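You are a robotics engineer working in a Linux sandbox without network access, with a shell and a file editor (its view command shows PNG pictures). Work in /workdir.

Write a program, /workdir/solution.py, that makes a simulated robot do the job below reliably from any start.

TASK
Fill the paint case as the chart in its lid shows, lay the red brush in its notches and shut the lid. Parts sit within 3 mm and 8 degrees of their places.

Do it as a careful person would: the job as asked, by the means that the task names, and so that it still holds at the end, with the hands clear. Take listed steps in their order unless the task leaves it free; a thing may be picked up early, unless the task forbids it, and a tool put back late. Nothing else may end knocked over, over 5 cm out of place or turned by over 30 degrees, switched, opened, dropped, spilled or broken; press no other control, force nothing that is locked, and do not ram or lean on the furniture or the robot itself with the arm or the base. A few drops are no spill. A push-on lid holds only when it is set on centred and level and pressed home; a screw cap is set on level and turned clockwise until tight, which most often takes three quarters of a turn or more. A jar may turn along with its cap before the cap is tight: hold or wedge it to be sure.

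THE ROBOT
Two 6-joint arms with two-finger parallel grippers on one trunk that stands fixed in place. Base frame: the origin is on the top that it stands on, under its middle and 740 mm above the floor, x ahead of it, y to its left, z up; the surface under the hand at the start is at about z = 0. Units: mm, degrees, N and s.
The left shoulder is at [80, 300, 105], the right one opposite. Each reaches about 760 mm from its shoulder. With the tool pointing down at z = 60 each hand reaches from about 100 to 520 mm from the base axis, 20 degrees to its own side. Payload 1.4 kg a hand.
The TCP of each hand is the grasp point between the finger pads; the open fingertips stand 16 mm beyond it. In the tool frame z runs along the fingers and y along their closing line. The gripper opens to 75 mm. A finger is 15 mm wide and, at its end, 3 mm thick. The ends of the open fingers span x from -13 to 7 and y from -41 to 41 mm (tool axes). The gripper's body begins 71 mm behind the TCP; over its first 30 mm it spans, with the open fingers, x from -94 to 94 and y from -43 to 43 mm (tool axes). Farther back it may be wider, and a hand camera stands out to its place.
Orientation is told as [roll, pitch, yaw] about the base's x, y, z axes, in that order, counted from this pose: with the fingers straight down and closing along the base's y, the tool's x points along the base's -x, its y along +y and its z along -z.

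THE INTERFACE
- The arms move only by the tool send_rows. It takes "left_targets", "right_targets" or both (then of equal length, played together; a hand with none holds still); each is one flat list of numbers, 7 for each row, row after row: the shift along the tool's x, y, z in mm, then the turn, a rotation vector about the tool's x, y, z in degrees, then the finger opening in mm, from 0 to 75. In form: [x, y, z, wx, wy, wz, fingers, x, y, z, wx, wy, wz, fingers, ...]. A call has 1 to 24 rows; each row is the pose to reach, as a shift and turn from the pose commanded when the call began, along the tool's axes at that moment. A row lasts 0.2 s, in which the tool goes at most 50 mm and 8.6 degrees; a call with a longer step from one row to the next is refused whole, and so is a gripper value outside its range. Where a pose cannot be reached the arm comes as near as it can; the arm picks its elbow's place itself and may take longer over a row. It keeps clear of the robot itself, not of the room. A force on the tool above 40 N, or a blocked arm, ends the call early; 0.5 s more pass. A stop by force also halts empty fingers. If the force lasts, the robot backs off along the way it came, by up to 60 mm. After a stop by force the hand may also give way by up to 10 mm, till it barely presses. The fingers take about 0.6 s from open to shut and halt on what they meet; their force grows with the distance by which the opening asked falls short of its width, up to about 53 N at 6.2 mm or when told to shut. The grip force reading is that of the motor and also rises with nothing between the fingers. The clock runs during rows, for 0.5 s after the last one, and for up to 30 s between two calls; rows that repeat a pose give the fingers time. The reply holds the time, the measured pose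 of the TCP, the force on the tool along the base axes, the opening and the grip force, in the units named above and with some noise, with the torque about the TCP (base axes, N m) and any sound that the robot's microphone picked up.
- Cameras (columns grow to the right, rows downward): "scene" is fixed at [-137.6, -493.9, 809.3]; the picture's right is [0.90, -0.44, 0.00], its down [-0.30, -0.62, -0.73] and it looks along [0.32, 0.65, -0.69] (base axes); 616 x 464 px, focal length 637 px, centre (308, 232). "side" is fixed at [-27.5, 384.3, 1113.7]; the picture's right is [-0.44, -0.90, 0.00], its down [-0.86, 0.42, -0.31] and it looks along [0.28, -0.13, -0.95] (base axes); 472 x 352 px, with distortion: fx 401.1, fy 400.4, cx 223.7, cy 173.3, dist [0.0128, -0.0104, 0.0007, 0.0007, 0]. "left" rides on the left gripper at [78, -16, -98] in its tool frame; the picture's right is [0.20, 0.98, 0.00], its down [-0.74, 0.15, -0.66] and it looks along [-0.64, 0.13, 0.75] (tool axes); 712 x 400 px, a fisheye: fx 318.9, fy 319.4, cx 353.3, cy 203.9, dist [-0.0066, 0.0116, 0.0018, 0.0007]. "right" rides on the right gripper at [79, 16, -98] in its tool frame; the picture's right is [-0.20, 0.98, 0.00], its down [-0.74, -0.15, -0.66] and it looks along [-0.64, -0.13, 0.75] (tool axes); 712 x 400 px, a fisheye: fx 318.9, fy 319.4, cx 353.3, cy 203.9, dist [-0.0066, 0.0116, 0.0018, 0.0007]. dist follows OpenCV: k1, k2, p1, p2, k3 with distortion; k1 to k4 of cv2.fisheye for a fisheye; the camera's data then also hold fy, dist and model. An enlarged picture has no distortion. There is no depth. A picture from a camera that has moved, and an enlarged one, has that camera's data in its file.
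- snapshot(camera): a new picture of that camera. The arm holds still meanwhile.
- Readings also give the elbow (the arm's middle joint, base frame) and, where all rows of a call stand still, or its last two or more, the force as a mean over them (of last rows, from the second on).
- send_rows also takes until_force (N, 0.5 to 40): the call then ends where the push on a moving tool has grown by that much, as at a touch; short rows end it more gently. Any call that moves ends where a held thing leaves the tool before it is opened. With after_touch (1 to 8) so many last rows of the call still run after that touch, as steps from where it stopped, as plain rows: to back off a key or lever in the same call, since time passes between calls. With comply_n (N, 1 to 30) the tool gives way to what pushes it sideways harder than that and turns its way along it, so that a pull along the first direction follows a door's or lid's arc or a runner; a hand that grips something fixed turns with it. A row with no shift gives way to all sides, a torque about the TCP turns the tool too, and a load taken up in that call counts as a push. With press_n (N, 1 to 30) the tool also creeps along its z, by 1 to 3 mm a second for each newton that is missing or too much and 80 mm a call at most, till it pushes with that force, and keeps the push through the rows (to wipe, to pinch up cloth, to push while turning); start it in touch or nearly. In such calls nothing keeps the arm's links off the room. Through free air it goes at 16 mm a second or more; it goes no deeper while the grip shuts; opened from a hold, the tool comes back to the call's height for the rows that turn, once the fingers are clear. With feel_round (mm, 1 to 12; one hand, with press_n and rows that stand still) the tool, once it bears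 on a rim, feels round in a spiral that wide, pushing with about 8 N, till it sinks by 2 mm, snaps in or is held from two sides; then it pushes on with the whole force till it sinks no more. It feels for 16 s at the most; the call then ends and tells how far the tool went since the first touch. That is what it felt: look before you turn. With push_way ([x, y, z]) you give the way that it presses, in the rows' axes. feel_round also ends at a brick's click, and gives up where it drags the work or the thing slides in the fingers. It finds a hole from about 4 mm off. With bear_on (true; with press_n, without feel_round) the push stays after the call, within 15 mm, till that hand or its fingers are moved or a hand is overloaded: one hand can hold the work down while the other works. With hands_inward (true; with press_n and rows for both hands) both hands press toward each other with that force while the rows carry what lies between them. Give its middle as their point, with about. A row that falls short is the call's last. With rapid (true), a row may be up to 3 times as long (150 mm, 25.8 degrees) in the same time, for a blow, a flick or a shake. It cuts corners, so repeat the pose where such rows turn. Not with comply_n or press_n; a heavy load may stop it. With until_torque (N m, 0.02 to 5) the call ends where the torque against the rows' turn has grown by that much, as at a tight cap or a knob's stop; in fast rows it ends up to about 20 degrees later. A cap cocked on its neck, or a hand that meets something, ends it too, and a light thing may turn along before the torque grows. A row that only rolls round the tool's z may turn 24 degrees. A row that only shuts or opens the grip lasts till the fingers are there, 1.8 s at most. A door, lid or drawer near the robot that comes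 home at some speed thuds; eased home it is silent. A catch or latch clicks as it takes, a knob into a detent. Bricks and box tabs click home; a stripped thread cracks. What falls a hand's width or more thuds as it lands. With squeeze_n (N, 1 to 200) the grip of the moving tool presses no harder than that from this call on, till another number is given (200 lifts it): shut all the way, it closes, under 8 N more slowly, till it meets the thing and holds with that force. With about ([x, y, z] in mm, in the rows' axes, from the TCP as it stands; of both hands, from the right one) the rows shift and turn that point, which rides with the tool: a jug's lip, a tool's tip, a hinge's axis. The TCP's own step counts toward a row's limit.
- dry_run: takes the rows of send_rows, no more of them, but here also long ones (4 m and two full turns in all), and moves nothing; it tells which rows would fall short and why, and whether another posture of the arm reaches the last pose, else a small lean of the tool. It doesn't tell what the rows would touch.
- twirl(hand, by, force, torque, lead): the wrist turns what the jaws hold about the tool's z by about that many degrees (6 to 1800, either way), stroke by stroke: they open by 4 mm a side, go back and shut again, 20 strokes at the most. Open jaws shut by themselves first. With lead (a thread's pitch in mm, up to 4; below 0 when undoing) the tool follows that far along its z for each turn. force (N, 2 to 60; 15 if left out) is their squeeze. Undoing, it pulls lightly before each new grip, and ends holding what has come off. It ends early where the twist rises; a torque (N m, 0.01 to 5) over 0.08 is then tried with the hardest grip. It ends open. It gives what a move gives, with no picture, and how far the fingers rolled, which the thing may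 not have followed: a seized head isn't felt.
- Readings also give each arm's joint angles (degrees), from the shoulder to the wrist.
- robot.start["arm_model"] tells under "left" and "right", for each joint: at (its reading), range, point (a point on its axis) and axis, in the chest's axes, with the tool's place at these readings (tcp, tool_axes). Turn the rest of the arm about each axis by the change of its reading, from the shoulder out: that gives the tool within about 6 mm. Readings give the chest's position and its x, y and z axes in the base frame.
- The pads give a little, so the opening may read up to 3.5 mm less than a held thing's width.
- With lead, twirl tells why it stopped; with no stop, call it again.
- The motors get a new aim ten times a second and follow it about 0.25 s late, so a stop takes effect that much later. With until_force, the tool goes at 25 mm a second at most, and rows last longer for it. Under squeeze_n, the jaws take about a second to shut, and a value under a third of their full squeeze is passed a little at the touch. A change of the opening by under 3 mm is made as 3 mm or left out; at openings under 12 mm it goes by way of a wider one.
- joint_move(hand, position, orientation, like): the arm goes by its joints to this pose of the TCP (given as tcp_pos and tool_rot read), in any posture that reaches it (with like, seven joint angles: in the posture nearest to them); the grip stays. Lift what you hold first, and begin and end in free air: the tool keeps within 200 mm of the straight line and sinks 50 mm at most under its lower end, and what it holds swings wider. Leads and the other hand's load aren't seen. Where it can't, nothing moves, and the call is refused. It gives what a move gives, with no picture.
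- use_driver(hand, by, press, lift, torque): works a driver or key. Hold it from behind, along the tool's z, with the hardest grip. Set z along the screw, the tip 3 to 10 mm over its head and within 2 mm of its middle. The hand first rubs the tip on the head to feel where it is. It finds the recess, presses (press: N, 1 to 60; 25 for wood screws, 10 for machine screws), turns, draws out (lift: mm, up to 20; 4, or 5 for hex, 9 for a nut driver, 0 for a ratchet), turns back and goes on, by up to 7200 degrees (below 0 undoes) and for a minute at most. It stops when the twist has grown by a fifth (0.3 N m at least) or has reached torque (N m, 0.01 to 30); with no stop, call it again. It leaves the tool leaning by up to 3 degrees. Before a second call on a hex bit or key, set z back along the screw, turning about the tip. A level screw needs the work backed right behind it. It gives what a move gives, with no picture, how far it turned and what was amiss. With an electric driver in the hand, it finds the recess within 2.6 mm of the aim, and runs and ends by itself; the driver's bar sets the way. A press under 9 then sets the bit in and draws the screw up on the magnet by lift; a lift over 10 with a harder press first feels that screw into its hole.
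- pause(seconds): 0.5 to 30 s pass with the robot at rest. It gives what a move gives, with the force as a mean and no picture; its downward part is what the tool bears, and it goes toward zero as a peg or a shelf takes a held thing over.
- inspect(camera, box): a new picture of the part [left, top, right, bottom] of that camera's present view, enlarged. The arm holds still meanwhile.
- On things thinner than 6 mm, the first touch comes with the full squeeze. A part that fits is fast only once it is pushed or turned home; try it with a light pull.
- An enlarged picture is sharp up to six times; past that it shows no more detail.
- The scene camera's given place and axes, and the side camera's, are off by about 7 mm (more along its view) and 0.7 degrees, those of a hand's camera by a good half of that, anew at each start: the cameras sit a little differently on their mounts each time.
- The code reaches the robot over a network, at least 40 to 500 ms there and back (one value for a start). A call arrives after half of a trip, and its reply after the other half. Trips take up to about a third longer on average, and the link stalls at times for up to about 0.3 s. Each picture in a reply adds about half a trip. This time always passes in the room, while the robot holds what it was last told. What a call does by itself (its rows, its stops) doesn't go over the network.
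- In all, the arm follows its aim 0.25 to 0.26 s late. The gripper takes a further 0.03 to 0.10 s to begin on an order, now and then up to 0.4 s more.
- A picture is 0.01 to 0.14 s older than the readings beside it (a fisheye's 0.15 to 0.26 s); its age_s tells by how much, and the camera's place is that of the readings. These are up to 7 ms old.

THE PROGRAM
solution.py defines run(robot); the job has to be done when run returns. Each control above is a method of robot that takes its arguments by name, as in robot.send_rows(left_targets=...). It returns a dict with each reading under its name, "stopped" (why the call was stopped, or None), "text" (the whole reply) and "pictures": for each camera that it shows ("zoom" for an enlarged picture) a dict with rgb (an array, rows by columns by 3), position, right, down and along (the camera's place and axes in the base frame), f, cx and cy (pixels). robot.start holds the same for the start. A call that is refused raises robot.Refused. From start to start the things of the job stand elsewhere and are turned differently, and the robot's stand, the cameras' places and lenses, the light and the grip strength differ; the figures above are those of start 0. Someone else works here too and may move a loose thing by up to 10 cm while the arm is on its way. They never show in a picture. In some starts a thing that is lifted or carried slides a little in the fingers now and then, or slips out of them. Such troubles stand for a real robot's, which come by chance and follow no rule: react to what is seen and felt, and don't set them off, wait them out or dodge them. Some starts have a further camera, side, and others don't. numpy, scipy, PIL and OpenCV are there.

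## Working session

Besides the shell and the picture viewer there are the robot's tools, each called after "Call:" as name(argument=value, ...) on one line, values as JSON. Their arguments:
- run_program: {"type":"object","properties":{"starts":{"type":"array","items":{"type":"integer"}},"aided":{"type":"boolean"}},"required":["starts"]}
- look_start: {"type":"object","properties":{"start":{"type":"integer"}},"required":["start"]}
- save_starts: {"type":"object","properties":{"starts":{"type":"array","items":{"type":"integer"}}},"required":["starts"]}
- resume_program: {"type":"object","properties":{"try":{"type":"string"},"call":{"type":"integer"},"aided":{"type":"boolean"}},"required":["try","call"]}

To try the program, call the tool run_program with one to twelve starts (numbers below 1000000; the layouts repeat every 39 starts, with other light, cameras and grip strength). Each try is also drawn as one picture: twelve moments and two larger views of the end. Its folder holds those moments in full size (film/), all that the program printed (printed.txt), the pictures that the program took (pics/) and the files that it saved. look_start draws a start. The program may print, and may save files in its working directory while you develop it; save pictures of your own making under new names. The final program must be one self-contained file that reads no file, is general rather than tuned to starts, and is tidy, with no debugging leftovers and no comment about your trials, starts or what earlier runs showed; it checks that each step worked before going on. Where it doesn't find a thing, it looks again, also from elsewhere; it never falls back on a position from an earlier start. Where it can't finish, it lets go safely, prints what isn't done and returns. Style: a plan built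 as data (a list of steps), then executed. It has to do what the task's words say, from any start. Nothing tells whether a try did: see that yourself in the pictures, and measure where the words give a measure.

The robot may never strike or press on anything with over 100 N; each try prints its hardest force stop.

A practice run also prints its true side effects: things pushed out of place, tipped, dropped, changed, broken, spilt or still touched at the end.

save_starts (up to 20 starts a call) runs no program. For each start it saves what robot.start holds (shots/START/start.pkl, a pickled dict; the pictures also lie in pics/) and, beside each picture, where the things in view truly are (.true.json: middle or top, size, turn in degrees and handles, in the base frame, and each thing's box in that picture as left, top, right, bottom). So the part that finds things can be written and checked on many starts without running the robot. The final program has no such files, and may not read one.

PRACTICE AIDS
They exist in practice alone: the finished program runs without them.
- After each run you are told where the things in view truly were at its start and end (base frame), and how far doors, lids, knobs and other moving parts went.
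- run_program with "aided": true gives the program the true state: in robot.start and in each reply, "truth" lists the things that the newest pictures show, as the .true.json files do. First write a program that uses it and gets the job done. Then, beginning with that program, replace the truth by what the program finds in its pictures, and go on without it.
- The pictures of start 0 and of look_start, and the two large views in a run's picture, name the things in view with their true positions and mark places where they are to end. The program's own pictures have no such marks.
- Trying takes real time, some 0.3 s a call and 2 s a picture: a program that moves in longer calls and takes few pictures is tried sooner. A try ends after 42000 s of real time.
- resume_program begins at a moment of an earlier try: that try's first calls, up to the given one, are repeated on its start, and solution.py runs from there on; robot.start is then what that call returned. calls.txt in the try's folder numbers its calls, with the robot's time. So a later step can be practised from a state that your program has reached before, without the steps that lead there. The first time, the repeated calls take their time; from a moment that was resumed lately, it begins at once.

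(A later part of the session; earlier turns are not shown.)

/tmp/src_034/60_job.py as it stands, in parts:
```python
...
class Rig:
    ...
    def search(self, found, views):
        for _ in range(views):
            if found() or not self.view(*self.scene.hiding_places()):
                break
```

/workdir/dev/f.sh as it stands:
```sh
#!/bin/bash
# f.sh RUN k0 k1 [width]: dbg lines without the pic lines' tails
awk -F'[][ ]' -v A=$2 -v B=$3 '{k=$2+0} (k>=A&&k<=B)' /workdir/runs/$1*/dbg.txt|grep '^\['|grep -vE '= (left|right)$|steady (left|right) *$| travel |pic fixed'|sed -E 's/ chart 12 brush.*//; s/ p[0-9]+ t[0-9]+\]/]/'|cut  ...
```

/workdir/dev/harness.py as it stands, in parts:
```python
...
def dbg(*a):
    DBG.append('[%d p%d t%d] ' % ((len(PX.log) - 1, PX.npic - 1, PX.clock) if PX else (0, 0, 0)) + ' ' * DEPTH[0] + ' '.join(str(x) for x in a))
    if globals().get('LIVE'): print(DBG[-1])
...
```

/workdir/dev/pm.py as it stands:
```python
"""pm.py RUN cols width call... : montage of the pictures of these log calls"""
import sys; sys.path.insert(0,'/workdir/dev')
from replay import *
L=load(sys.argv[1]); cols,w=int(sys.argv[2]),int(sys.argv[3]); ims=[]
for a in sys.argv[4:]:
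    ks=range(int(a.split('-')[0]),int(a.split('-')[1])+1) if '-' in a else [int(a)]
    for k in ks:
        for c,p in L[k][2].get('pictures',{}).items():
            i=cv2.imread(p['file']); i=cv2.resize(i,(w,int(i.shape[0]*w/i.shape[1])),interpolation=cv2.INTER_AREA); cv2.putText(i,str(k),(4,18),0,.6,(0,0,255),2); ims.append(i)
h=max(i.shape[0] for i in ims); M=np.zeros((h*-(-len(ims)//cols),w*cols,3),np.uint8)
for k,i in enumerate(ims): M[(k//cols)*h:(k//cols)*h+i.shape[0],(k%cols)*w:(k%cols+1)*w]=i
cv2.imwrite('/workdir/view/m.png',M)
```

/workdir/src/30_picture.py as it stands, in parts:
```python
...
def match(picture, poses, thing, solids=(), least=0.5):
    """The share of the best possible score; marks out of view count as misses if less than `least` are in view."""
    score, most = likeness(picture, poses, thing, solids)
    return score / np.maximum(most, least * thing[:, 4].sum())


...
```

View /workdir/view/m.png

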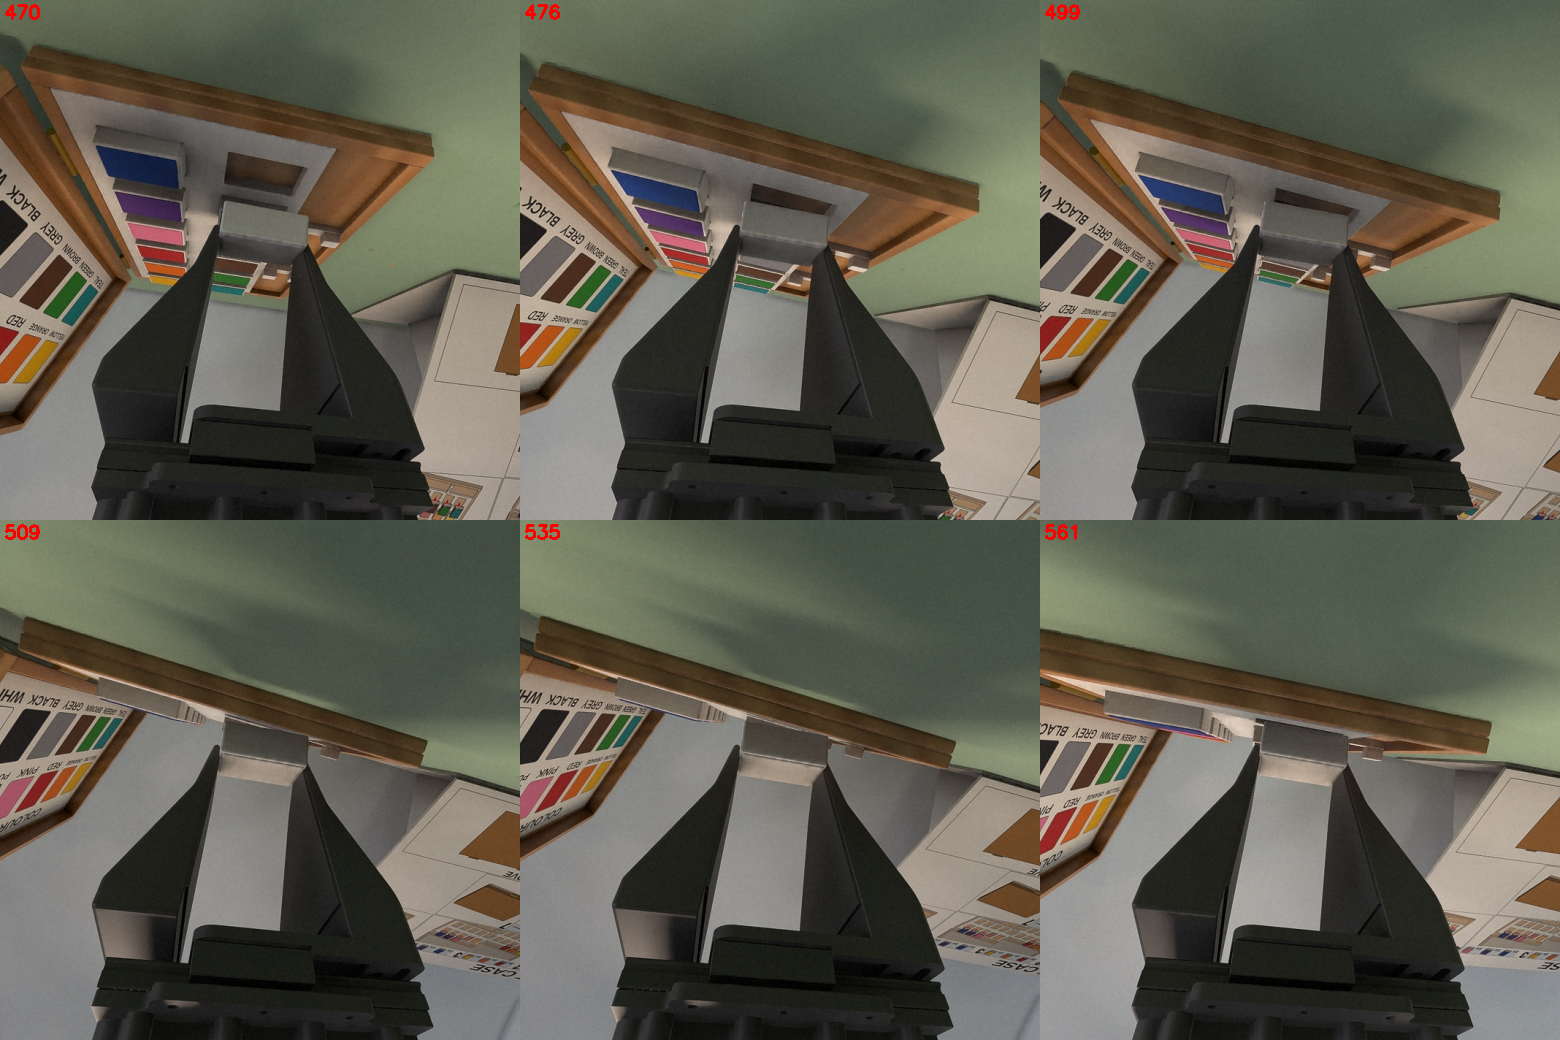

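```bash
cd /workdir; cat > dev/t55.py <<'E'
import glob,re,sys
rows=[]
for d in sorted(glob.glob('runs/03[2-9]_*')+glob.glob('runs/04*')):
    try: L=open(d+'/dbg.txt').read().split('\n')
    except: continue
    pick=None; cur=None
    for l in L:
        m=re.match(r'\[(\d+) ',l)
        if not m: continue
        k=int(m.group(1))
        p=re.search(r' pick pan.*Move\(\S+ (\w+) w(\d+) \((\S+) (\S+) (\S+) y(\S+) t(\d+)',l)
        if p: pick=(int(p.group(2)),int(p.group(7)),int(p.group(3)),int(p.group(4)),p.group(6))
        s=re.search(r' seat_pan (\w+) (\d+)',l)
        if s: cur=[d[5:],int(s.group(2)),pick,k,0,0,'',[]]; rows.append(cur)
        elif cur:
            if 'gaps' in l:
                cur[4]+=1
                if len(cur[7])==0: cur[7]=re.search(r'held \[([^\]]*)',l).group(1).split()
            if ' load ' in l: cur[5]+=1
            if '!!' in l: cur[6]=l.split('!!')[1][:45]; cur=None
            elif 'let_go' in l: cur=None
for r in rows:
    if r[1]==11 or r[6] or r[4]>11: print(r[0],'w',r[1],'grip',r[2][:2],'held',r[7],'call',r[3],'looks',r[4],'weak',r[5],r[6])
import numpy as np
print([ (w,round(np.mean([r[4] for r in rows if r[1]==w]),1)) for w in range(12)])
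E
python dev/t55.py
```

```text
032_start102 w 7 grip (24, 20) held ['-5.6', '0.', '23.4'] call 320 looks 2 weak 1  Awkward the pan cannot be put in as it is he
032_start102 w 10 grip (36, 30) held ['6.9', '-0.', '23.9'] call 467 looks 23 weak 2  Awkward the pan did not go into its well
032_start102 w 11 grip (36, 0) held ['-0.1', '0.1', '22.4'] call 571 looks 9 weak 1 
032_start41 w 8 grip (36, 40) held ['7.5', '-0.1', '21.1'] call 317 looks 2 weak 1  Moved the case was not where it had been
032_start41 w 8 grip (36, 40) held ['8.', '-0.', '20.5'] call 331 looks 2 weak 0  Moved the case was not where it had been
032_start41 w 10 grip (36, 40) held ['9.5', '0.1', '25.'] call 414 looks 4 weak 1  Moved the case was not where it had been
032_start41 w 10 grip (36, 40) held ['9.5', '0.1', '25.'] call 430 looks 3 weak 0  Moved the case was not where it had been
032_start41 w 11 grip (36, 0) held ['-0.1', '-0.1', '22.1'] call 491 looks 6 weak 0 
032_start53 w 4 grip (36, 40) held ['13.8', '0.4', '24.'] call 512 looks 16 weak 3 
032_start53 w 8 grip (24, 30) held ['-8.', '0.1', '23.3'] call 672 looks 15 weak 4 
032_start53 w 9 grip (36, 10) held ['-3.8', '0.2', '23.6'] call 728 looks 12 weak 2 
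032_start53 w 11 grip (36, 40) held ['10.5', '-0.3', '26.4'] call 797 looks 1 weak 1  Awkward the pan cannot be put in as it is he
032_start53 w 11 grip (36, 10) held ['-0.4', '0.2', '20.9'] call 821 looks 7 weak 0 
032_start56 w 6 grip (36, 40) held [] call 315 looks 0 weak 0  Moved the case was not where it had been
032_start56 w 6 grip (36, 40) held [] call 320 looks 0 weak 0  Moved the case was not where it had been
032_start56 w 6 grip (36, 40) held [] call 374 looks 0 weak 0  Moved the case was not where it had been
032_start56 w 6 grip (36, 40) held ['7.6', '0.1', '22.8'] call 378 looks 21 weak 0 
032_start56 w 10 grip (36, 30) held ['7.7', '0.3', '23.8'] call 550 looks 1 weak 1  Moved the case was not where it had been
032_start56 w 10 grip (36, 30) held ['7.6', '0.3', '23.9'] call 559 looks 2 weak 1  Moved the case was not where it had been
032_start56 w 11 grip (36, 40) held ['14.6', '-0.2', '25.2'] call 640 looks 10 weak 3  Moved the case was not where it had been
032_start56 w 11 grip (36, 40) held [] call 671 looks 0 weak 0  Awkward the pan cannot be put in as it is he
032_start56 w 11 grip (36, 10) held ['1.3', '0.', '20.2'] call 687 looks 8 weak 1 
032_start57 w 11 grip (36, 0) held ['-1.1', '0.2', '22.6'] call 420 looks 6 weak 0 
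032_start62 w 11 grip (36, 10) held ['-2.2', '-0.3', '23.'] call 453 looks 6 weak 1 
033_start113 w 11 grip (36, 0) held ['-0.', '-0.', '22.1'] call 473 looks 5 weak 0 
033_start115 w 11 grip (36, 20) held ['5.', '-0.1', '20.9'] call 426 looks 23 weak 4 
033_start46 w 6 grip (36, 30) held ['9.2', '0.', '20.2'] call 223 looks 21 weak 1  Awkward the pan did not go into its well
033_start46 w 11 grip (36, 10) held ['1.7', '-0.', '23.2'] call 498 looks 6 weak 1 
033_start60 w 4 grip (36, 30) held ['5.8', '0.1', '23.9'] call 152 looks 12 weak 0 
033_start60 w 10 grip (24, 10) held ['-3.5', '0.3', '24.5'] call 422 looks 15 weak 5 
033_start60 w 11 grip (36, 30) held ['7.8', '0.4', '23.8'] call 500 looks 6 weak 0 
033_start64 w 9 grip (36, 30) held ['8.1', '0.1', '23.5'] call 389 looks 22 weak 1 
033_start64 w 10 grip (36, 30) held ['6.7', '0.1', '23.7'] call 462 looks 20 weak 1 
033_start65 w 5 grip (36, 20) held ['-8.6', '-0.2', '23.9'] call 259 looks 15 weak 10  Awkward the pan did not go into its well
033_start65 w 11 grip (36, 10) held ['2.9', '-0.1', '22.8'] call 490 looks 11 weak 0 
033_start83 w 11 grip (24, 10) held ['1.7', '0.1', '23.2'] call 495 looks 6 weak 2 
033_start92 w 11 grip (36, 0) held ['4.8', '-0.', '16.8'] call 422 looks 2 weak 1  Moved the case was not where it had been
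033_start92 w 11 grip (36, 0) held [] call 436 looks 0 weak 0  Awkward the pan cannot be put in as it is he
033_start92 w 11 grip (36, 0) held ['-0.6', '0.2', '21.2'] call 454 looks 9 weak 1 
034_start100 w 1 grip (36, 30) held ['7.3', '0.', '24.5'] call 87 looks 16 weak 1 
034_start100 w 6 grip (36, 40) held ['8.6', '0.', '21.6'] call 297 looks 15 weak 0 
034_start100 w 11 grip (36, 20) held ['4.8', '0.1', '24.6'] call 500 looks 6 weak 1 
034_start117 w 11 grip (36, 0) held ['-0.7', '0.1', '20.7'] call 393 looks 5 weak 1 
034_start118 w 6 grip (24, 30) held ['5.2', '0.1', '23.1'] call 338 looks 12 weak 1 
034_start118 w 11 grip (36, 0) held ['-0.7', '-0.3', '21.5'] call 495 looks 6 weak 0 
034_start119 w 11 grip (36, 0) held ['0.3', '0.3', '21.1'] call 431 looks 5 weak 2 
034_start120 w 0 grip (36, 20) held ['-1.7', '0.3', '21.3'] call 169 looks 18 weak 9  Awkward the pan did not go into its well
034_start120 w 11 grip (36, 0) held ['0.6', '0.', '22.'] call 573 looks 6 weak 0 
034_start125 w 11 grip (36, 0) held ['1.4', '-0.1', '19.6'] call 393 looks 17 weak 3 
034_start126 w 11 grip (36, 30) held ['10.', '-0.4', '17.'] call 426 looks 17 weak 6  Moved the case was not where it had been
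034_start126 w 11 grip (36, 30) held [] call 475 looks 0 weak 0  Awkward the pan cannot be put in as it is he
034_start126 w 11 grip (36, 0) held ['-0.3', '0.1', '20.4'] call 492 looks 9 weak 0 
034_start127 w 11 grip (36, 0) held ['0.4', '-0.', '23.5'] call 428 looks 5 weak 0 
034_start134 w 2 grip (36, 30) held ['6.3', '-0.', '23.5'] call 124 looks 13 weak 1 
034_start134 w 11 grip (36, 30) held ['4.9', '0.3', '24.1'] call 465 looks 28 weak 12  Moved the case was not where it had been
034_start134 w 11 grip (36, 30) held ['9.2', '1.', '29.9'] call 537 looks 17 weak 5  Awkward the pan did not go into its well
034_start134 w 11 grip (36, 20) held ['4.4', '0.1', '23.8'] call 604 looks 6 weak 1 
[(0, np.float64(6.0)), (1, np.float64(5.8)), (2, np.float64(5.6)), (3, np.float64(5.5)), (4, np.float64(6.4)), (5, np.float64(5.6)), (6, np.float64(6.5)), (7, np.float64(5.9)), (8, np.float64(5.4)), (9, np.float64(6.1)), (10, np.float64(6.7)), (11, np.float64(8.0))]
```

```bash
cd /workdir; cat >> dev/t55.py <<'E'
import collections
D=collections.defaultdict(list)
for r in rows:
    if r[7] and r[2]:
        x=float(r[7][0]); D[(r[2][0],r[2][1]*(-1 if x>0 else 1))].append(r)
print('width pitch n looks fails')
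for k in sorted(D): print(k,len(D[k]),round(np.mean([r[4] for r in D[k]]),1),sum(r[4]>11 or bool(r[6]) for r in D[k]))
E
python dev/t55.py | sed -n '/^width/,$p'; sed -n 1,144p src/20_space.py | grep -n -A14 'def dislike'
```

```text
width pitch n looks fails
(24, -30) 19 5.7 1
(24, -20) 1 11.0 0
(24, -10) 1 6.0 0
(24, 0) 10 5.2 0
(24, 10) 6 6.8 1
(24, 20) 6 4.2 1
(24, 30) 1 15.0 1
(36, -40) 23 7.2 9
(36, -30) 57 7.9 12
(36, -20) 42 5.9 1
(36, -10) 51 5.3 0
(36, 0) 54 5.6 2
(36, 10) 18 5.7 1
(36, 20) 15 7.5 2
(36, 30) 2 7.0 0
48:    def dislike(self, tools):
49-        """How like each tool frame is to those at which something has gone wrong."""
50-        total = np.zeros(len(tools))
51-        for spoilt in self.spoilt:
52-            off = to_vector(inv(spoilt) @ tools)
53-            total += 6 * ramp(norm(off[:, :3]), 70, 40) * ramp(norm(off[:, 3:]), 35, 5)
54-        return total
55-
56-    @staticmethod
57-    def _distance(obstacles, points):
58-        d = np.full(points.shape[:-1], 999.0)
59-        for o in obstacles:
60-            d = np.minimum(d, o.distance(points))
61-        return d
62-
```

```bash
cd /workdir; dev/f.sh 034_start134 645 790 170 | grep -vE ' pic |look_where'|head -70
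```

```text
[649]   close [ 1.8 -1.1  1.3  0.  -0.5 -0.1] [ 1.5  0.2 -0.5 -3.5 -0.1  2. ]
[651]   down [-0.3  0.9 -0.3 -0.1  0.1  0.1]
[653]  lay_in_notches right
[658]     load 0.67/45 slipped 0.98/44 [-4.6  0.1 -0.7  0.   3.5  0.8]
[658]   brush off [-2.6  1.9 26.7  0.7  3.1  0.6] held [-15.9  -0.1  25. ]
[660]     load 0.70/43 slipped 0.69/43 [-1.8 -0.1 -0.6  0.   0.7  0.3]
[660]   brush off [ 2.8 -3.7 11.6  0.5 -0.3  0.7] held [-16.    0.1  25.1]
[662]     load 0.72/43 slipped 0.72/43 [-1.1 -0.1 -0.4  0.   0.5  0.3]
[662]   brush off [-1.9 -0.3 12.   0.1  0.2  0.1] held [-16.    0.1  25.1]
[664]     load 0.62/44 slipped 0.63/43 [-0.7 -0.1 -0.2  0.   0.3  0.2]
[664]   brush off [ 0.   1.2  5.7  0.3 -0.1 -0.1] held [-15.9   0.   25. ]
[667]   let_go right 16.0 
[669]   confirm_brush right
[670]    laid [  4.6 -57.5  16.1   0.4   1.1   0.3] [  4.7 -57.2  15.1  -0.    0.1  -0. ]
[670]    !! Setback the brush does not lie right in its notches
[670] attempt lay the brush in its notches
[670]  view 165 0.9
[672]  confirm_brush right
[673]   !! Moved the case was not where it had been
[673]  pick brush(528 8 15 y-178 t0) Move(17.5 left w9 (7 -0 12 y-0 t30) ->(528 8 15 y-177 t0))
[681]   close [-7.4  2.2  0.1  0.4  4.9 -2.3] [ 3.   0.7 -0.4  1.9 -1.9 -0.4]
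[683]   down [-1.7  0.6 -2.3  0.1 -0.4 -0.6]
[685]  lay_in_notches left
[688]   brush off [-0.8 -0.5 30.9 -0.1 -0.7 -0.6] held [ 2.2  0.2 15.6]
[690]     load 0.77/51 slipped 0.81/51 [ 2.1  0.1  0.6 -0.  -1.5 -0.1]
[690]   brush off [ 1.3 -3.8  9.7 -0.7 -0.5 -0. ] held [ 2.4  0.1 15.6]
[692]     load 0.75/51 slipped 0.77/51 [ 2.  -0.1  0.7 -0.  -1.4 -0.1]
[692]   brush off [-0.9  0.  10.  -0.6  0.5  0.4] held [ 2.5  0.1 15.5]
[695]   let_go left 16.0 
[697]   confirm_brush left
[698]    laid [  5.6 -55.7  16.4   0.1   0.2   0.4] [  4.9 -56.1  15.2  -0.    0.1   0.5]
[698]    !! Setback the brush does not lie right in its notches
[698] attempt lay the brush in its notches
[698]  view 165 0.9
[700]  confirm_brush left
[701]   laid [ 10.2 -56.   18.5   0.3  -3.7   1.7] [  5.9 -56.7  15.   -0.    0.    1.1]
[701]   !! Setback the brush does not lie right in its notches
[701]  look_round [] 2 
[701]  move_aside brush(523 9 15 y-176 t0) 11.6 = Move(36.4 left w9 (7 -0 12 y-0 t30) ->(209 125 6 y170 t0))
[701]  put_aside brush(523 9 15 y-176 t0) Move(36.4 left w9 (7 -0 12 y-0 t30) ->(209 125 6 y170 t0))
[701]   pick brush(523 9 15 y-176 t0) Move(36.4 left w9 (7 -0 12 y-0 t30) ->(209 125 6 y170 t0))
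[703]    !! Moved the brush was not where it had been
[703] attempt lay the brush in its notches
[703]  look_round [] 2 
[703]  move_aside brush(570 13 15 y4 t0) -inf = Move(27.8 left w9 (-31 0 12 y180 t30) ->(384 178 6 y-110 t0))
[703]  put_aside brush(570 13 15 y4 t0) Move(27.8 left w9 (-31 0 12 y180 t30) ->(384 178 6 y-110 t0))
[703]   pick brush(570 13 15 y4 t0) Move(27.8 left w9 (-31 0 12 y180 t30) ->(384 178 6 y-110 t0))
[706]    !! Moved the brush was not where it had been
[706] attempt lay the brush in its notches
[706]  look_round [] 2 
[706]  move_aside brush(586 17 15 y4 t0) -inf = Move(24.9 left w9 (-8 0 11 y180 t40) ->(389 252 6 y-94 t0))
[706]  put_aside brush(586 17 15 y4 t0) Move(24.9 left w9 (-8 0 11 y180 t40) ->(389 252 6 y-94 t0))
[706]   pick brush(586 17 15 y4 t0) Move(24.9 left w9 (-8 0 11 y180 t40) ->(389 252 6 y-94 t0))
[710]    close [-6.  -2.4 -7.4  0.4  4.3  1.4] [ 3.   0.5 -0.1  2.  -1.7 -0.8]
[712]    down [-3.9 -1.9 -1.3  0.1 -0.5 -0.4]
[714]   set_down left (389 252 6 y-94 t0)
[717]      load 0.23/48 slipped 0.63/43 [-2.  -0.   7.9 -0.  -3.4  0.3]
[720]    let_go left 24.0 
[723]  pick brush(387 253 4 y-93 t0) Move(12.8 left w9 (7 -0 13 y-0 t30) ->(529 11 15 y-177 t0))
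[726]   !! Moved the brush was not where it had been
[726] attempt lay the brush in its notches
[726]  move_aside pan(420 19 0 y95 t0) = Move(19.1 left w24 (-0 -6 24 y90 t10) ->(232 52 0 y58 t0))
[726]  put_aside pan(420 19 0 y95 t0) Move(19.1 left w24 (-0 -6 24 y90 t10) ->(232 52 0 y58 t0))
[726]   pick pan(420 19 0 y95 t0) Move(19.1 left w24 (-0 -6 24 y90 t10) ->(232 52 0 y58 t0))
[728]    !! Moved the pan was not where it had been
[728] attempt lay the brush in its notches
[728]  pick brush(391 308 4 y86 t0) Move(12.0 left w9 (7 -0 13 y-0 t30) ->(529 11 15 y-177 t0))
[733]   close [-1.9 -0.6 -0.8 -0.   1.5 -0.5] [ 3.1  0.7 -0.4  1.9 -1.8 -0.8]
[735]   down [-0.2 -0.7 -0.3 -0.   0.  -0. ]
[737]  lay_in_notches left
```

```bash
cd /workdir; grep -h ' laid ' runs/03[34]_*/dbg.txt | cut -c1-130; cat dev/t46.py
```

```text
[517 p193 t1116]    laid [  0.9 -56.5  14.2   0.    0.4   0.5] [ -0.4 -56.7  14.9   0.   -0.    0.4]
[513 p202 t919]    laid [  0.6 -57.7  16.6   0.1   0.    0.4] [ -0.1 -57.4  15.2  -0.    0.1   0.3]
[547 p205 t1077]    laid [-14.6 -54.2  -1.1   0.3   4.7   0.8] [-14.6 -54.2  -1.1   0.3   4.7   0.8]
[557 p210 t1104]   laid [  7.2 -56.3  15.9   0.4   0.3  -0.5] [  7.2 -56.3  15.1   0.    0.   -0.6]
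[579 p218 t1140]    laid [  1.  -55.7  17.   -0.2   0.1  -0.1] [  0.1 -56.   15.3   0.    0.1   0.1]
[560 p208 t1113]    laid [ -0.7 -57.5  14.3  -0.2  -0.3   0.5] [ -0.8 -57.4  14.8  -0.    0.    0.5]
[543 p210 t1072]    laid [ -0.5 -57.2  16.2   0.2  -1.4   0.6] [ -0.2 -57.4  15.1  -0.    0.    0.3]
[542 p203 t1299]    laid [  5.4 -56.4   9.2   0.2  -5.7  -0.8] [  0.4 -57.4  14.7   0.    0.1   0.6]
[547 p206 t1309]   laid [  2.9 -60.9   9.8   0.4  -1.5   1.4] [  2.9 -60.9   9.8   0.4  -1.5   1.4]
[568 p214 t1350]    laid [  0.6 -57.3  16.2  -0.2   2.7   1.4] [  0.8 -57.5  14.9  -0.    0.    0.7]
[501 p191 t948]    laid [  2.1 -58.   16.7   0.1  -5.8  -0.6] [  2.1 -58.   16.7   0.1  -5.8  -0.6]
[506 p194 t957]   laid [  0.5 -57.4  16.5   0.   -0.8  -0.1] [  0.1 -56.8  15.1  -0.   -0.    0.2]
[569 p219 t963]    laid [  2.1 -55.8  16.4   0.    0.4   0.1] [  1.6 -56.2  15.3  -0.    0.1   0.2]
[455 p182 t888]    laid [ -0.5 -56.5  16.3  -0.2   1.   -0.5] [ -0.5 -56.8  15.2   0.    0.   -0.2]
[543 p198 t1029]    laid [  6.5 -57.8  17.1  -0.    0.3  -0. ] [  4.8 -57.5  15.1   0.    0.   -0.3]
[548 p201 t1038]   laid [  3.7 -57.1  14.7   0.3   1.5  -1.3] [  3.6 -56.9  15.    0.    0.   -0.8]
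[572 p210 t1078]    laid [  0.5 -56.3  16.6  -0.1   0.2  -0.8] [ -0.  -56.6  15.2   0.    0.   -0.7]
[477 p182 t978]    laid [ -1.7 -57.2  13.8   0.1  -1.2   0.5] [ -2.2 -57.4  14.9   0.   -0.    0.5]
[482 p185 t986]   laid [ -1.8 -56.3  12.3   0.1  -2.4   0.4] [ -2.2 -57.1  15.2  -0.    0.    1.1]
[623 p226 t1195]    laid [ -1.5 -56.9  15.8   0.3   3.4   0.8] [ -0.6 -56.7  14.9  -0.    0.    0.2]
[461 p186 t929]    laid [  1.4 -56.7  13.6  -0.2  -5.1  -0.3] [  0.8 -56.8  15.1  -0.   -0.    0.5]
[540 p203 t1110]    laid [ -0.1 -57.   15.6   0.    0.9   0.6] [ -0.  -56.9  15.1  -0.    0.    0.3]
[475 p181 t889]    laid [ -3.9 -56.7  15.1   0.4   5.7   1.5] [ -0.5 -56.7  15.2  -0.    0.    0.5]
[670 p250 t1156]    laid [  4.6 -57.5  16.1   0.4   1.1   0.3] [  4.7 -57.2  15.1  -0.    0.1  -0. ]
[698 p261 t1199]    laid [  5.6 -55.7  16.4   0.1   0.2   0.4] [  4.9 -56.1  15.2  -0.    0.1   0.5]
[701 p263 t1204]   laid [ 10.2 -56.   18.5   0.3  -3.7   1.7] [  5.9 -56.7  15.   -0.    0.    1.1]
[759 p285 t1313]    laid [  3.3 -55.7  16.5   0.    0.5   0.3] [  2.7 -56.1  15.2  -0.    0.1   0.5]
[762 p287 t1316]   laid [ -7.  -53.9   3.9  -0.3   3.4   2.5] [  2.  -56.6  15.    0.   -0.    1.5]
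from lib import *
from replay import load
import sys
L=load(sys.argv[1]); side=sys.argv[2]
for k in range(int(sys.argv[3]),int(sys.argv[4])):
    name,kw,r=L[k]
    if name=='send_rows' and side+'_targets' in kw:
        R=np.reshape(kw[side+'_targets'],(-1,7)); q=r.get(side+'_joint angles') or r.get(side+'_joint_angles')
        print(k,len(R),R[-1,:6].round(1),'pos',np.round(r[side+'_tcp_pos'],1),'F',np.round(r[side+'_ft_force']),'q',np.round(q)[[1,3,4]] if q is not None else list(r))
```

```bash
cd /workdir/dev; export OMP_NUM_THREADS=1; python t46.py 34_134 right 659 670; python t46.py 34_134 left 689 698; python t46.py 34_118 left 532 543;  python t46.py 34_118 right 532 543; cat t44.py; cd ..; python dev/pm.py 34_134 3 520 649 658 664 681 692 698
```

```text
659 7 [6.3 2.9 8.6 0.2 3.1 0.6] pos [497.5 -13.1  41. ] F [8. 7. 0.] q [52. 48. 61.]
661 6 [-0.9 -3.3  4.1  0.3 -0.2  0.7] pos [502.3 -16.4  40. ] F [-7. -6. -2.] q [52. 48. 60.]
663 6 [ 3.1 -0.1  2.3  0.   0.2  0.1] pos [500.3 -17.5  34.8] F [11.  8.  2.] q [52. 50. 59.]
665 3 [ 2.1  0.3  4.7  0.  -0.  -0. ] pos [500.5 -16.8  30.8] F [5. 4. 1.] q [52. 52. 57.]
666 2 [ 0.5  0.1  1.2  0.  -0.  -0. ] pos [500.4 -16.6  30.4] F [3. 2. 2.] q [52. 52. 57.]
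667 2 [ 0.4  0.   0.8  0.  -0.  -0. ] pos [500.4 -16.8  29.6] F [3. 3. 1.] q [52. 52. 57.]
668 2 [0. 0. 0. 0. 0. 0.] pos [500.2 -17.3  28.8] F [4. 3. 1.] q [52. 52. 57.]
669 6 [-13.1  -1.6 -29.2  -0.   -0.    0. ] pos [500.6 -15.9  59.4] F [-1. -1. -2.] q [53. 43. 65.]
689 7 [10.1 -0.7 13.6 -0.3 -0.7 -0.5] pos [513.2 -12.   48.3] F [ 6. -4.  1.] q [50. 53. 50.]
691 6 [-0.3 -3.9  1.5  0.  -0.5 -0. ] pos [515.3 -16.2  47.9] F [-1.  1. -1.] q [50. 53. 50.]
693 4 [ 4.5 -0.   6.6 -0.   0.   0. ] pos [514.7 -16.7  40.5] F [ 4. -3.  1.] q [50. 54. 48.]
694 2 [ 1.2 -0.   1.8 -0.   0.   0. ] pos [515.4 -16.7  40.1] F [ 2. -2.  1.] q [50. 54. 48.]
695 2 [ 1.  -0.   1.4 -0.   0.   0. ] pos [515.  -16.5  37.4] F [ 7. -6.  2.] q [50. 55. 47.]
696 2 [0. 0. 0. 0. 0. 0.] pos [514.5 -16.4  36.6] F [ 4. -5.  2.] q [50. 56. 47.]
697 6 [-18.    0.2 -26.5  -0.    0.   -0. ] pos [515.7 -17.9  70.5] F [-8.  6. -3.] q [50. 48. 54.]
533 6 [ 8.6  1.1 13.7  0.8  1.9  1.3] pos [377.6  10.   36. ] F [-4. -4.  0.] q [31. 86. 46.]
535 6 [ 1.9 -0.   5.6 -0.2  0.  -0.4] pos [379.   11.8  32.6] F [-1. -0.  1.] q [32. 85. 46.]
537 6 [ 1.3 -1.9  2.4 -0.1 -0.1 -0.1] pos [378.2   8.8  27.4] F [1. 3. 1.] q [31. 87. 44.]
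539 3 [ 2.2  0.2  4.2 -0.   0.   0. ] pos [378.6   9.5  24.3] F [-0. -0.  2.] q [32. 88. 43.]
540 2 [ 0.8  0.1  1.6 -0.   0.   0. ] pos [379.1   9.3  22.8] F [-0.  1.  4.] q [32. 88. 43.]
541 2 [0. 0. 0. 0. 0. 0.] pos [379.6   9.5  21.6] F [ 1. -0.  1.] q [32. 88. 43.]
542 5 [-14.9  -1.3 -28.2  -0.    0.   -0. ] pos [379.7   9.4  50.9] F [ 1.  2. -2.] q [31. 83. 50.]
from lib import *
from replay import load
import glob,re,sys
for d in sorted(glob.glob('/workdir/runs/0[2-9]*/dbg.txt')):
    m=re.search(r'/0*(\d+)_start(\d+)',d); ks=re.findall(r'^\[(\d+) [^\]]*\] +laid \[([^\]]*)\] \[([^\]]*)\]',open(d).read(),re.M)
    if not ks or int(m[1])<int(sys.argv[1]): continue
    L=load(m[1]+'_'+m[2])
    for k,a,b in ks:
        T={t['name']:t for t in L[int(k)][2].get('truth',[])}
        if 'watercolour brush' not in T or 'paint case' not in T: continue
        c=T['paint case']; t=T['watercolour brush']
        C=flat(*c['centre'][:2],c['yaw'])@shift(0,-2); print(m[1],m[2],k,'true',apply(inv(C),t['centre']).round(1),round(wrap(t['yaw']-c['yaw']),1),'est',b.split()[:3])
```

View /workdir/view/m.png

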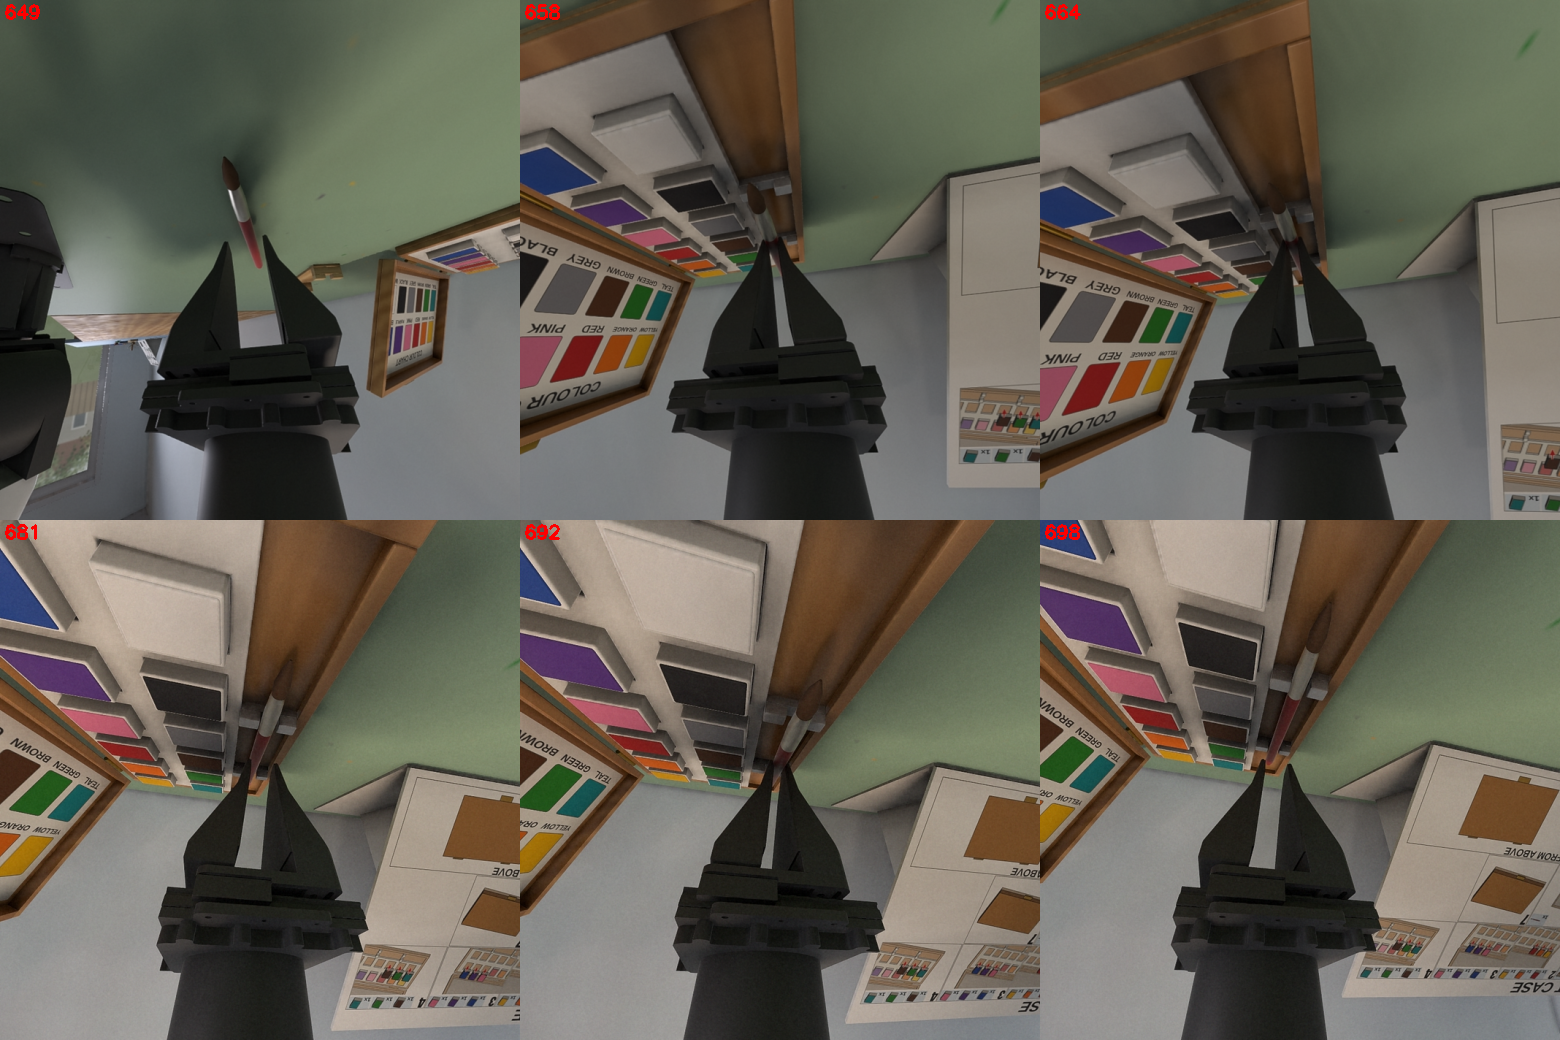

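```bash
cd /workdir/dev; export OMP_NUM_THREADS=1; python t44.py 34; grep -n -B2 -A22 'def brush_edges' ../src/40_models.py; grep -n 'BRUSH\|FERRULE\|NOTCH' ../src/10_geometry.py ../src/40_models.py | head -20
```

```text
34 100 569 true [  0.2 -56.5  15. ] 0.0 est ['1.6', '-56.2', '15.3']
34 117 455 true [ -0.1 -57.1  15. ] 0.0 est ['-0.5', '-56.8', '15.2']
34 118 543 true [  2.9 -57.1  15. ] -1.0 est ['4.8', '-57.5', '15.1']
34 118 548 true [  2.9 -57.1  15. ] -1.0 est ['3.6', '-56.9', '15.']
34 118 572 true [ -1.1 -57.   15. ] -1.0 est ['-0.', '-56.6', '15.2']
34 119 477 true [ -1.5 -57.2  15. ] 1.0 est ['-2.2', '-57.4', '14.9']
34 119 482 true [ -1.5 -57.2  15. ] 1.0 est ['-2.2', '-57.1', '15.2']
34 120 623 true [  0.1 -56.1  15. ] 0.0 est ['-0.6', '-56.7', '14.9']
34 125 461 true [  0.1 -56.5  15. ] 0.0 est ['0.8', '-56.8', '15.1']
34 126 540 true [  0. -57.  15.] -1.0 est ['-0.', '-56.9', '15.1']
34 127 475 true [ -1. -57.  15.] 0.0 est ['-0.5', '-56.7', '15.2']
34 134 670 true [  3.  -56.1  15. ] -1.0 est ['4.7', '-57.2', '15.1']
34 134 698 true [  4.  -57.1  15. ] 1.0 est ['4.9', '-56.1', '15.2']
34 134 701 true [  4.  -57.1  15. ] 1.0 est ['5.9', '-56.7', '15.']
34 134 759 true [  2. -57.  15.] 1.0 est ['2.7', '-56.1', '15.2']
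34 134 762 true [  2. -57.  15.] 1.0 est ['2.', '-56.6', '15.']
55-
56-
57:def brush_edges(eye):
58-    """The outlines of the red handle with its round end and of the bristles, and the ferrule's two rims."""
59-    cap = np.radians(np.arange(-88, 0, 5))
60-    shaft = np.arange(BRUSH_END - BRUSH_HALF, FERRULE[0], 6)
61-    rows = [turned_outline(np.r_[shaft[0] + BRUSH_END * np.sin(cap), shaft],
62-                           (BRUSH_RADIUS - 0.3) * np.r_[np.cos(cap), np.ones(len(shaft))], eye, RED_ENDS),
63-            turned_outline(np.linspace(68, 76, 8), np.linspace(4.0, 1.2, 8), eye, ANY_EDGE)]
64-    for x, kind in zip(FERRULE, (RED_ENDS, WHITE_ENDS)):
65-        radial = rot(0, np.linspace(-45, 45, 12)) @ unit(eye * (0, 1, 1))
66-        rows.append(np.hstack([(x, 0, 0) + BRUSH_RADIUS * radial, np.cross((1, 0, 0), radial),
67-                               np.tile((1, 0, 0, kind), (len(radial), 1))]))
68-    return np.vstack(rows)
69-
70-
71-def seated_blocks(filled, pad):
72-    return [pan_block(SEATS[k], pad) for k in filled]
73-
74-
75-def well_edges(x, y):
76-    """The upper edges of a well's four walls."""
77-    half = np.r_[WELL_HALF, 0]
78-    rows = []
79-    for inward in FOUR_WAYS:
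../src/10_geometry.py:122:NOTCH_X, NOTCH_Y, NOTCH_TOP = 40.0, -57.0, 18.0
../src/10_geometry.py:126:BRUSH_HALF, BRUSH_RADIUS, BRUSH_END, FERRULE = 78.0, 4.5, 8.0, (30.0, 60.0)
../src/10_geometry.py:128:BRUSH_GOALS = shift(0, NOTCH_Y, LAID_Z)[None]
../src/10_geometry.py:317:    return [block(case, (x - 4, -73, 0), (x + 4, -40, NOTCH_TOP)) for x in (-NOTCH_X, NOTCH_X)]
../src/10_geometry.py:327:    return Box(pose, np.array([BRUSH_HALF, BRUSH_RADIUS, BRUSH_RADIUS]), pad)
../src/40_models.py:15:BRUSH_MARKS = np.vstack([
../src/40_models.py:16:    marks(line((-73, 0, 0), (FERRULE[0] - 3, 0, 0), 5), RED),
../src/40_models.py:60:    shaft = np.arange(BRUSH_END - BRUSH_HALF, FERRULE[0], 6)
../src/40_models.py:61:    rows = [turned_outline(np.r_[shaft[0] + BRUSH_END * np.sin(cap), shaft],
../src/40_models.py:62:                           (BRUSH_RADIUS - 0.3) * np.r_[np.cos(cap), np.ones(len(shaft))], eye, RED_ENDS),
../src/40_models.py:64:    for x, kind in zip(FERRULE, (RED_ENDS, WHITE_ENDS)):
../src/40_models.py:66:        rows.append(np.hstack([(x, 0, 0) + BRUSH_RADIUS * radial, np.cross((1, 0, 0), radial),
```

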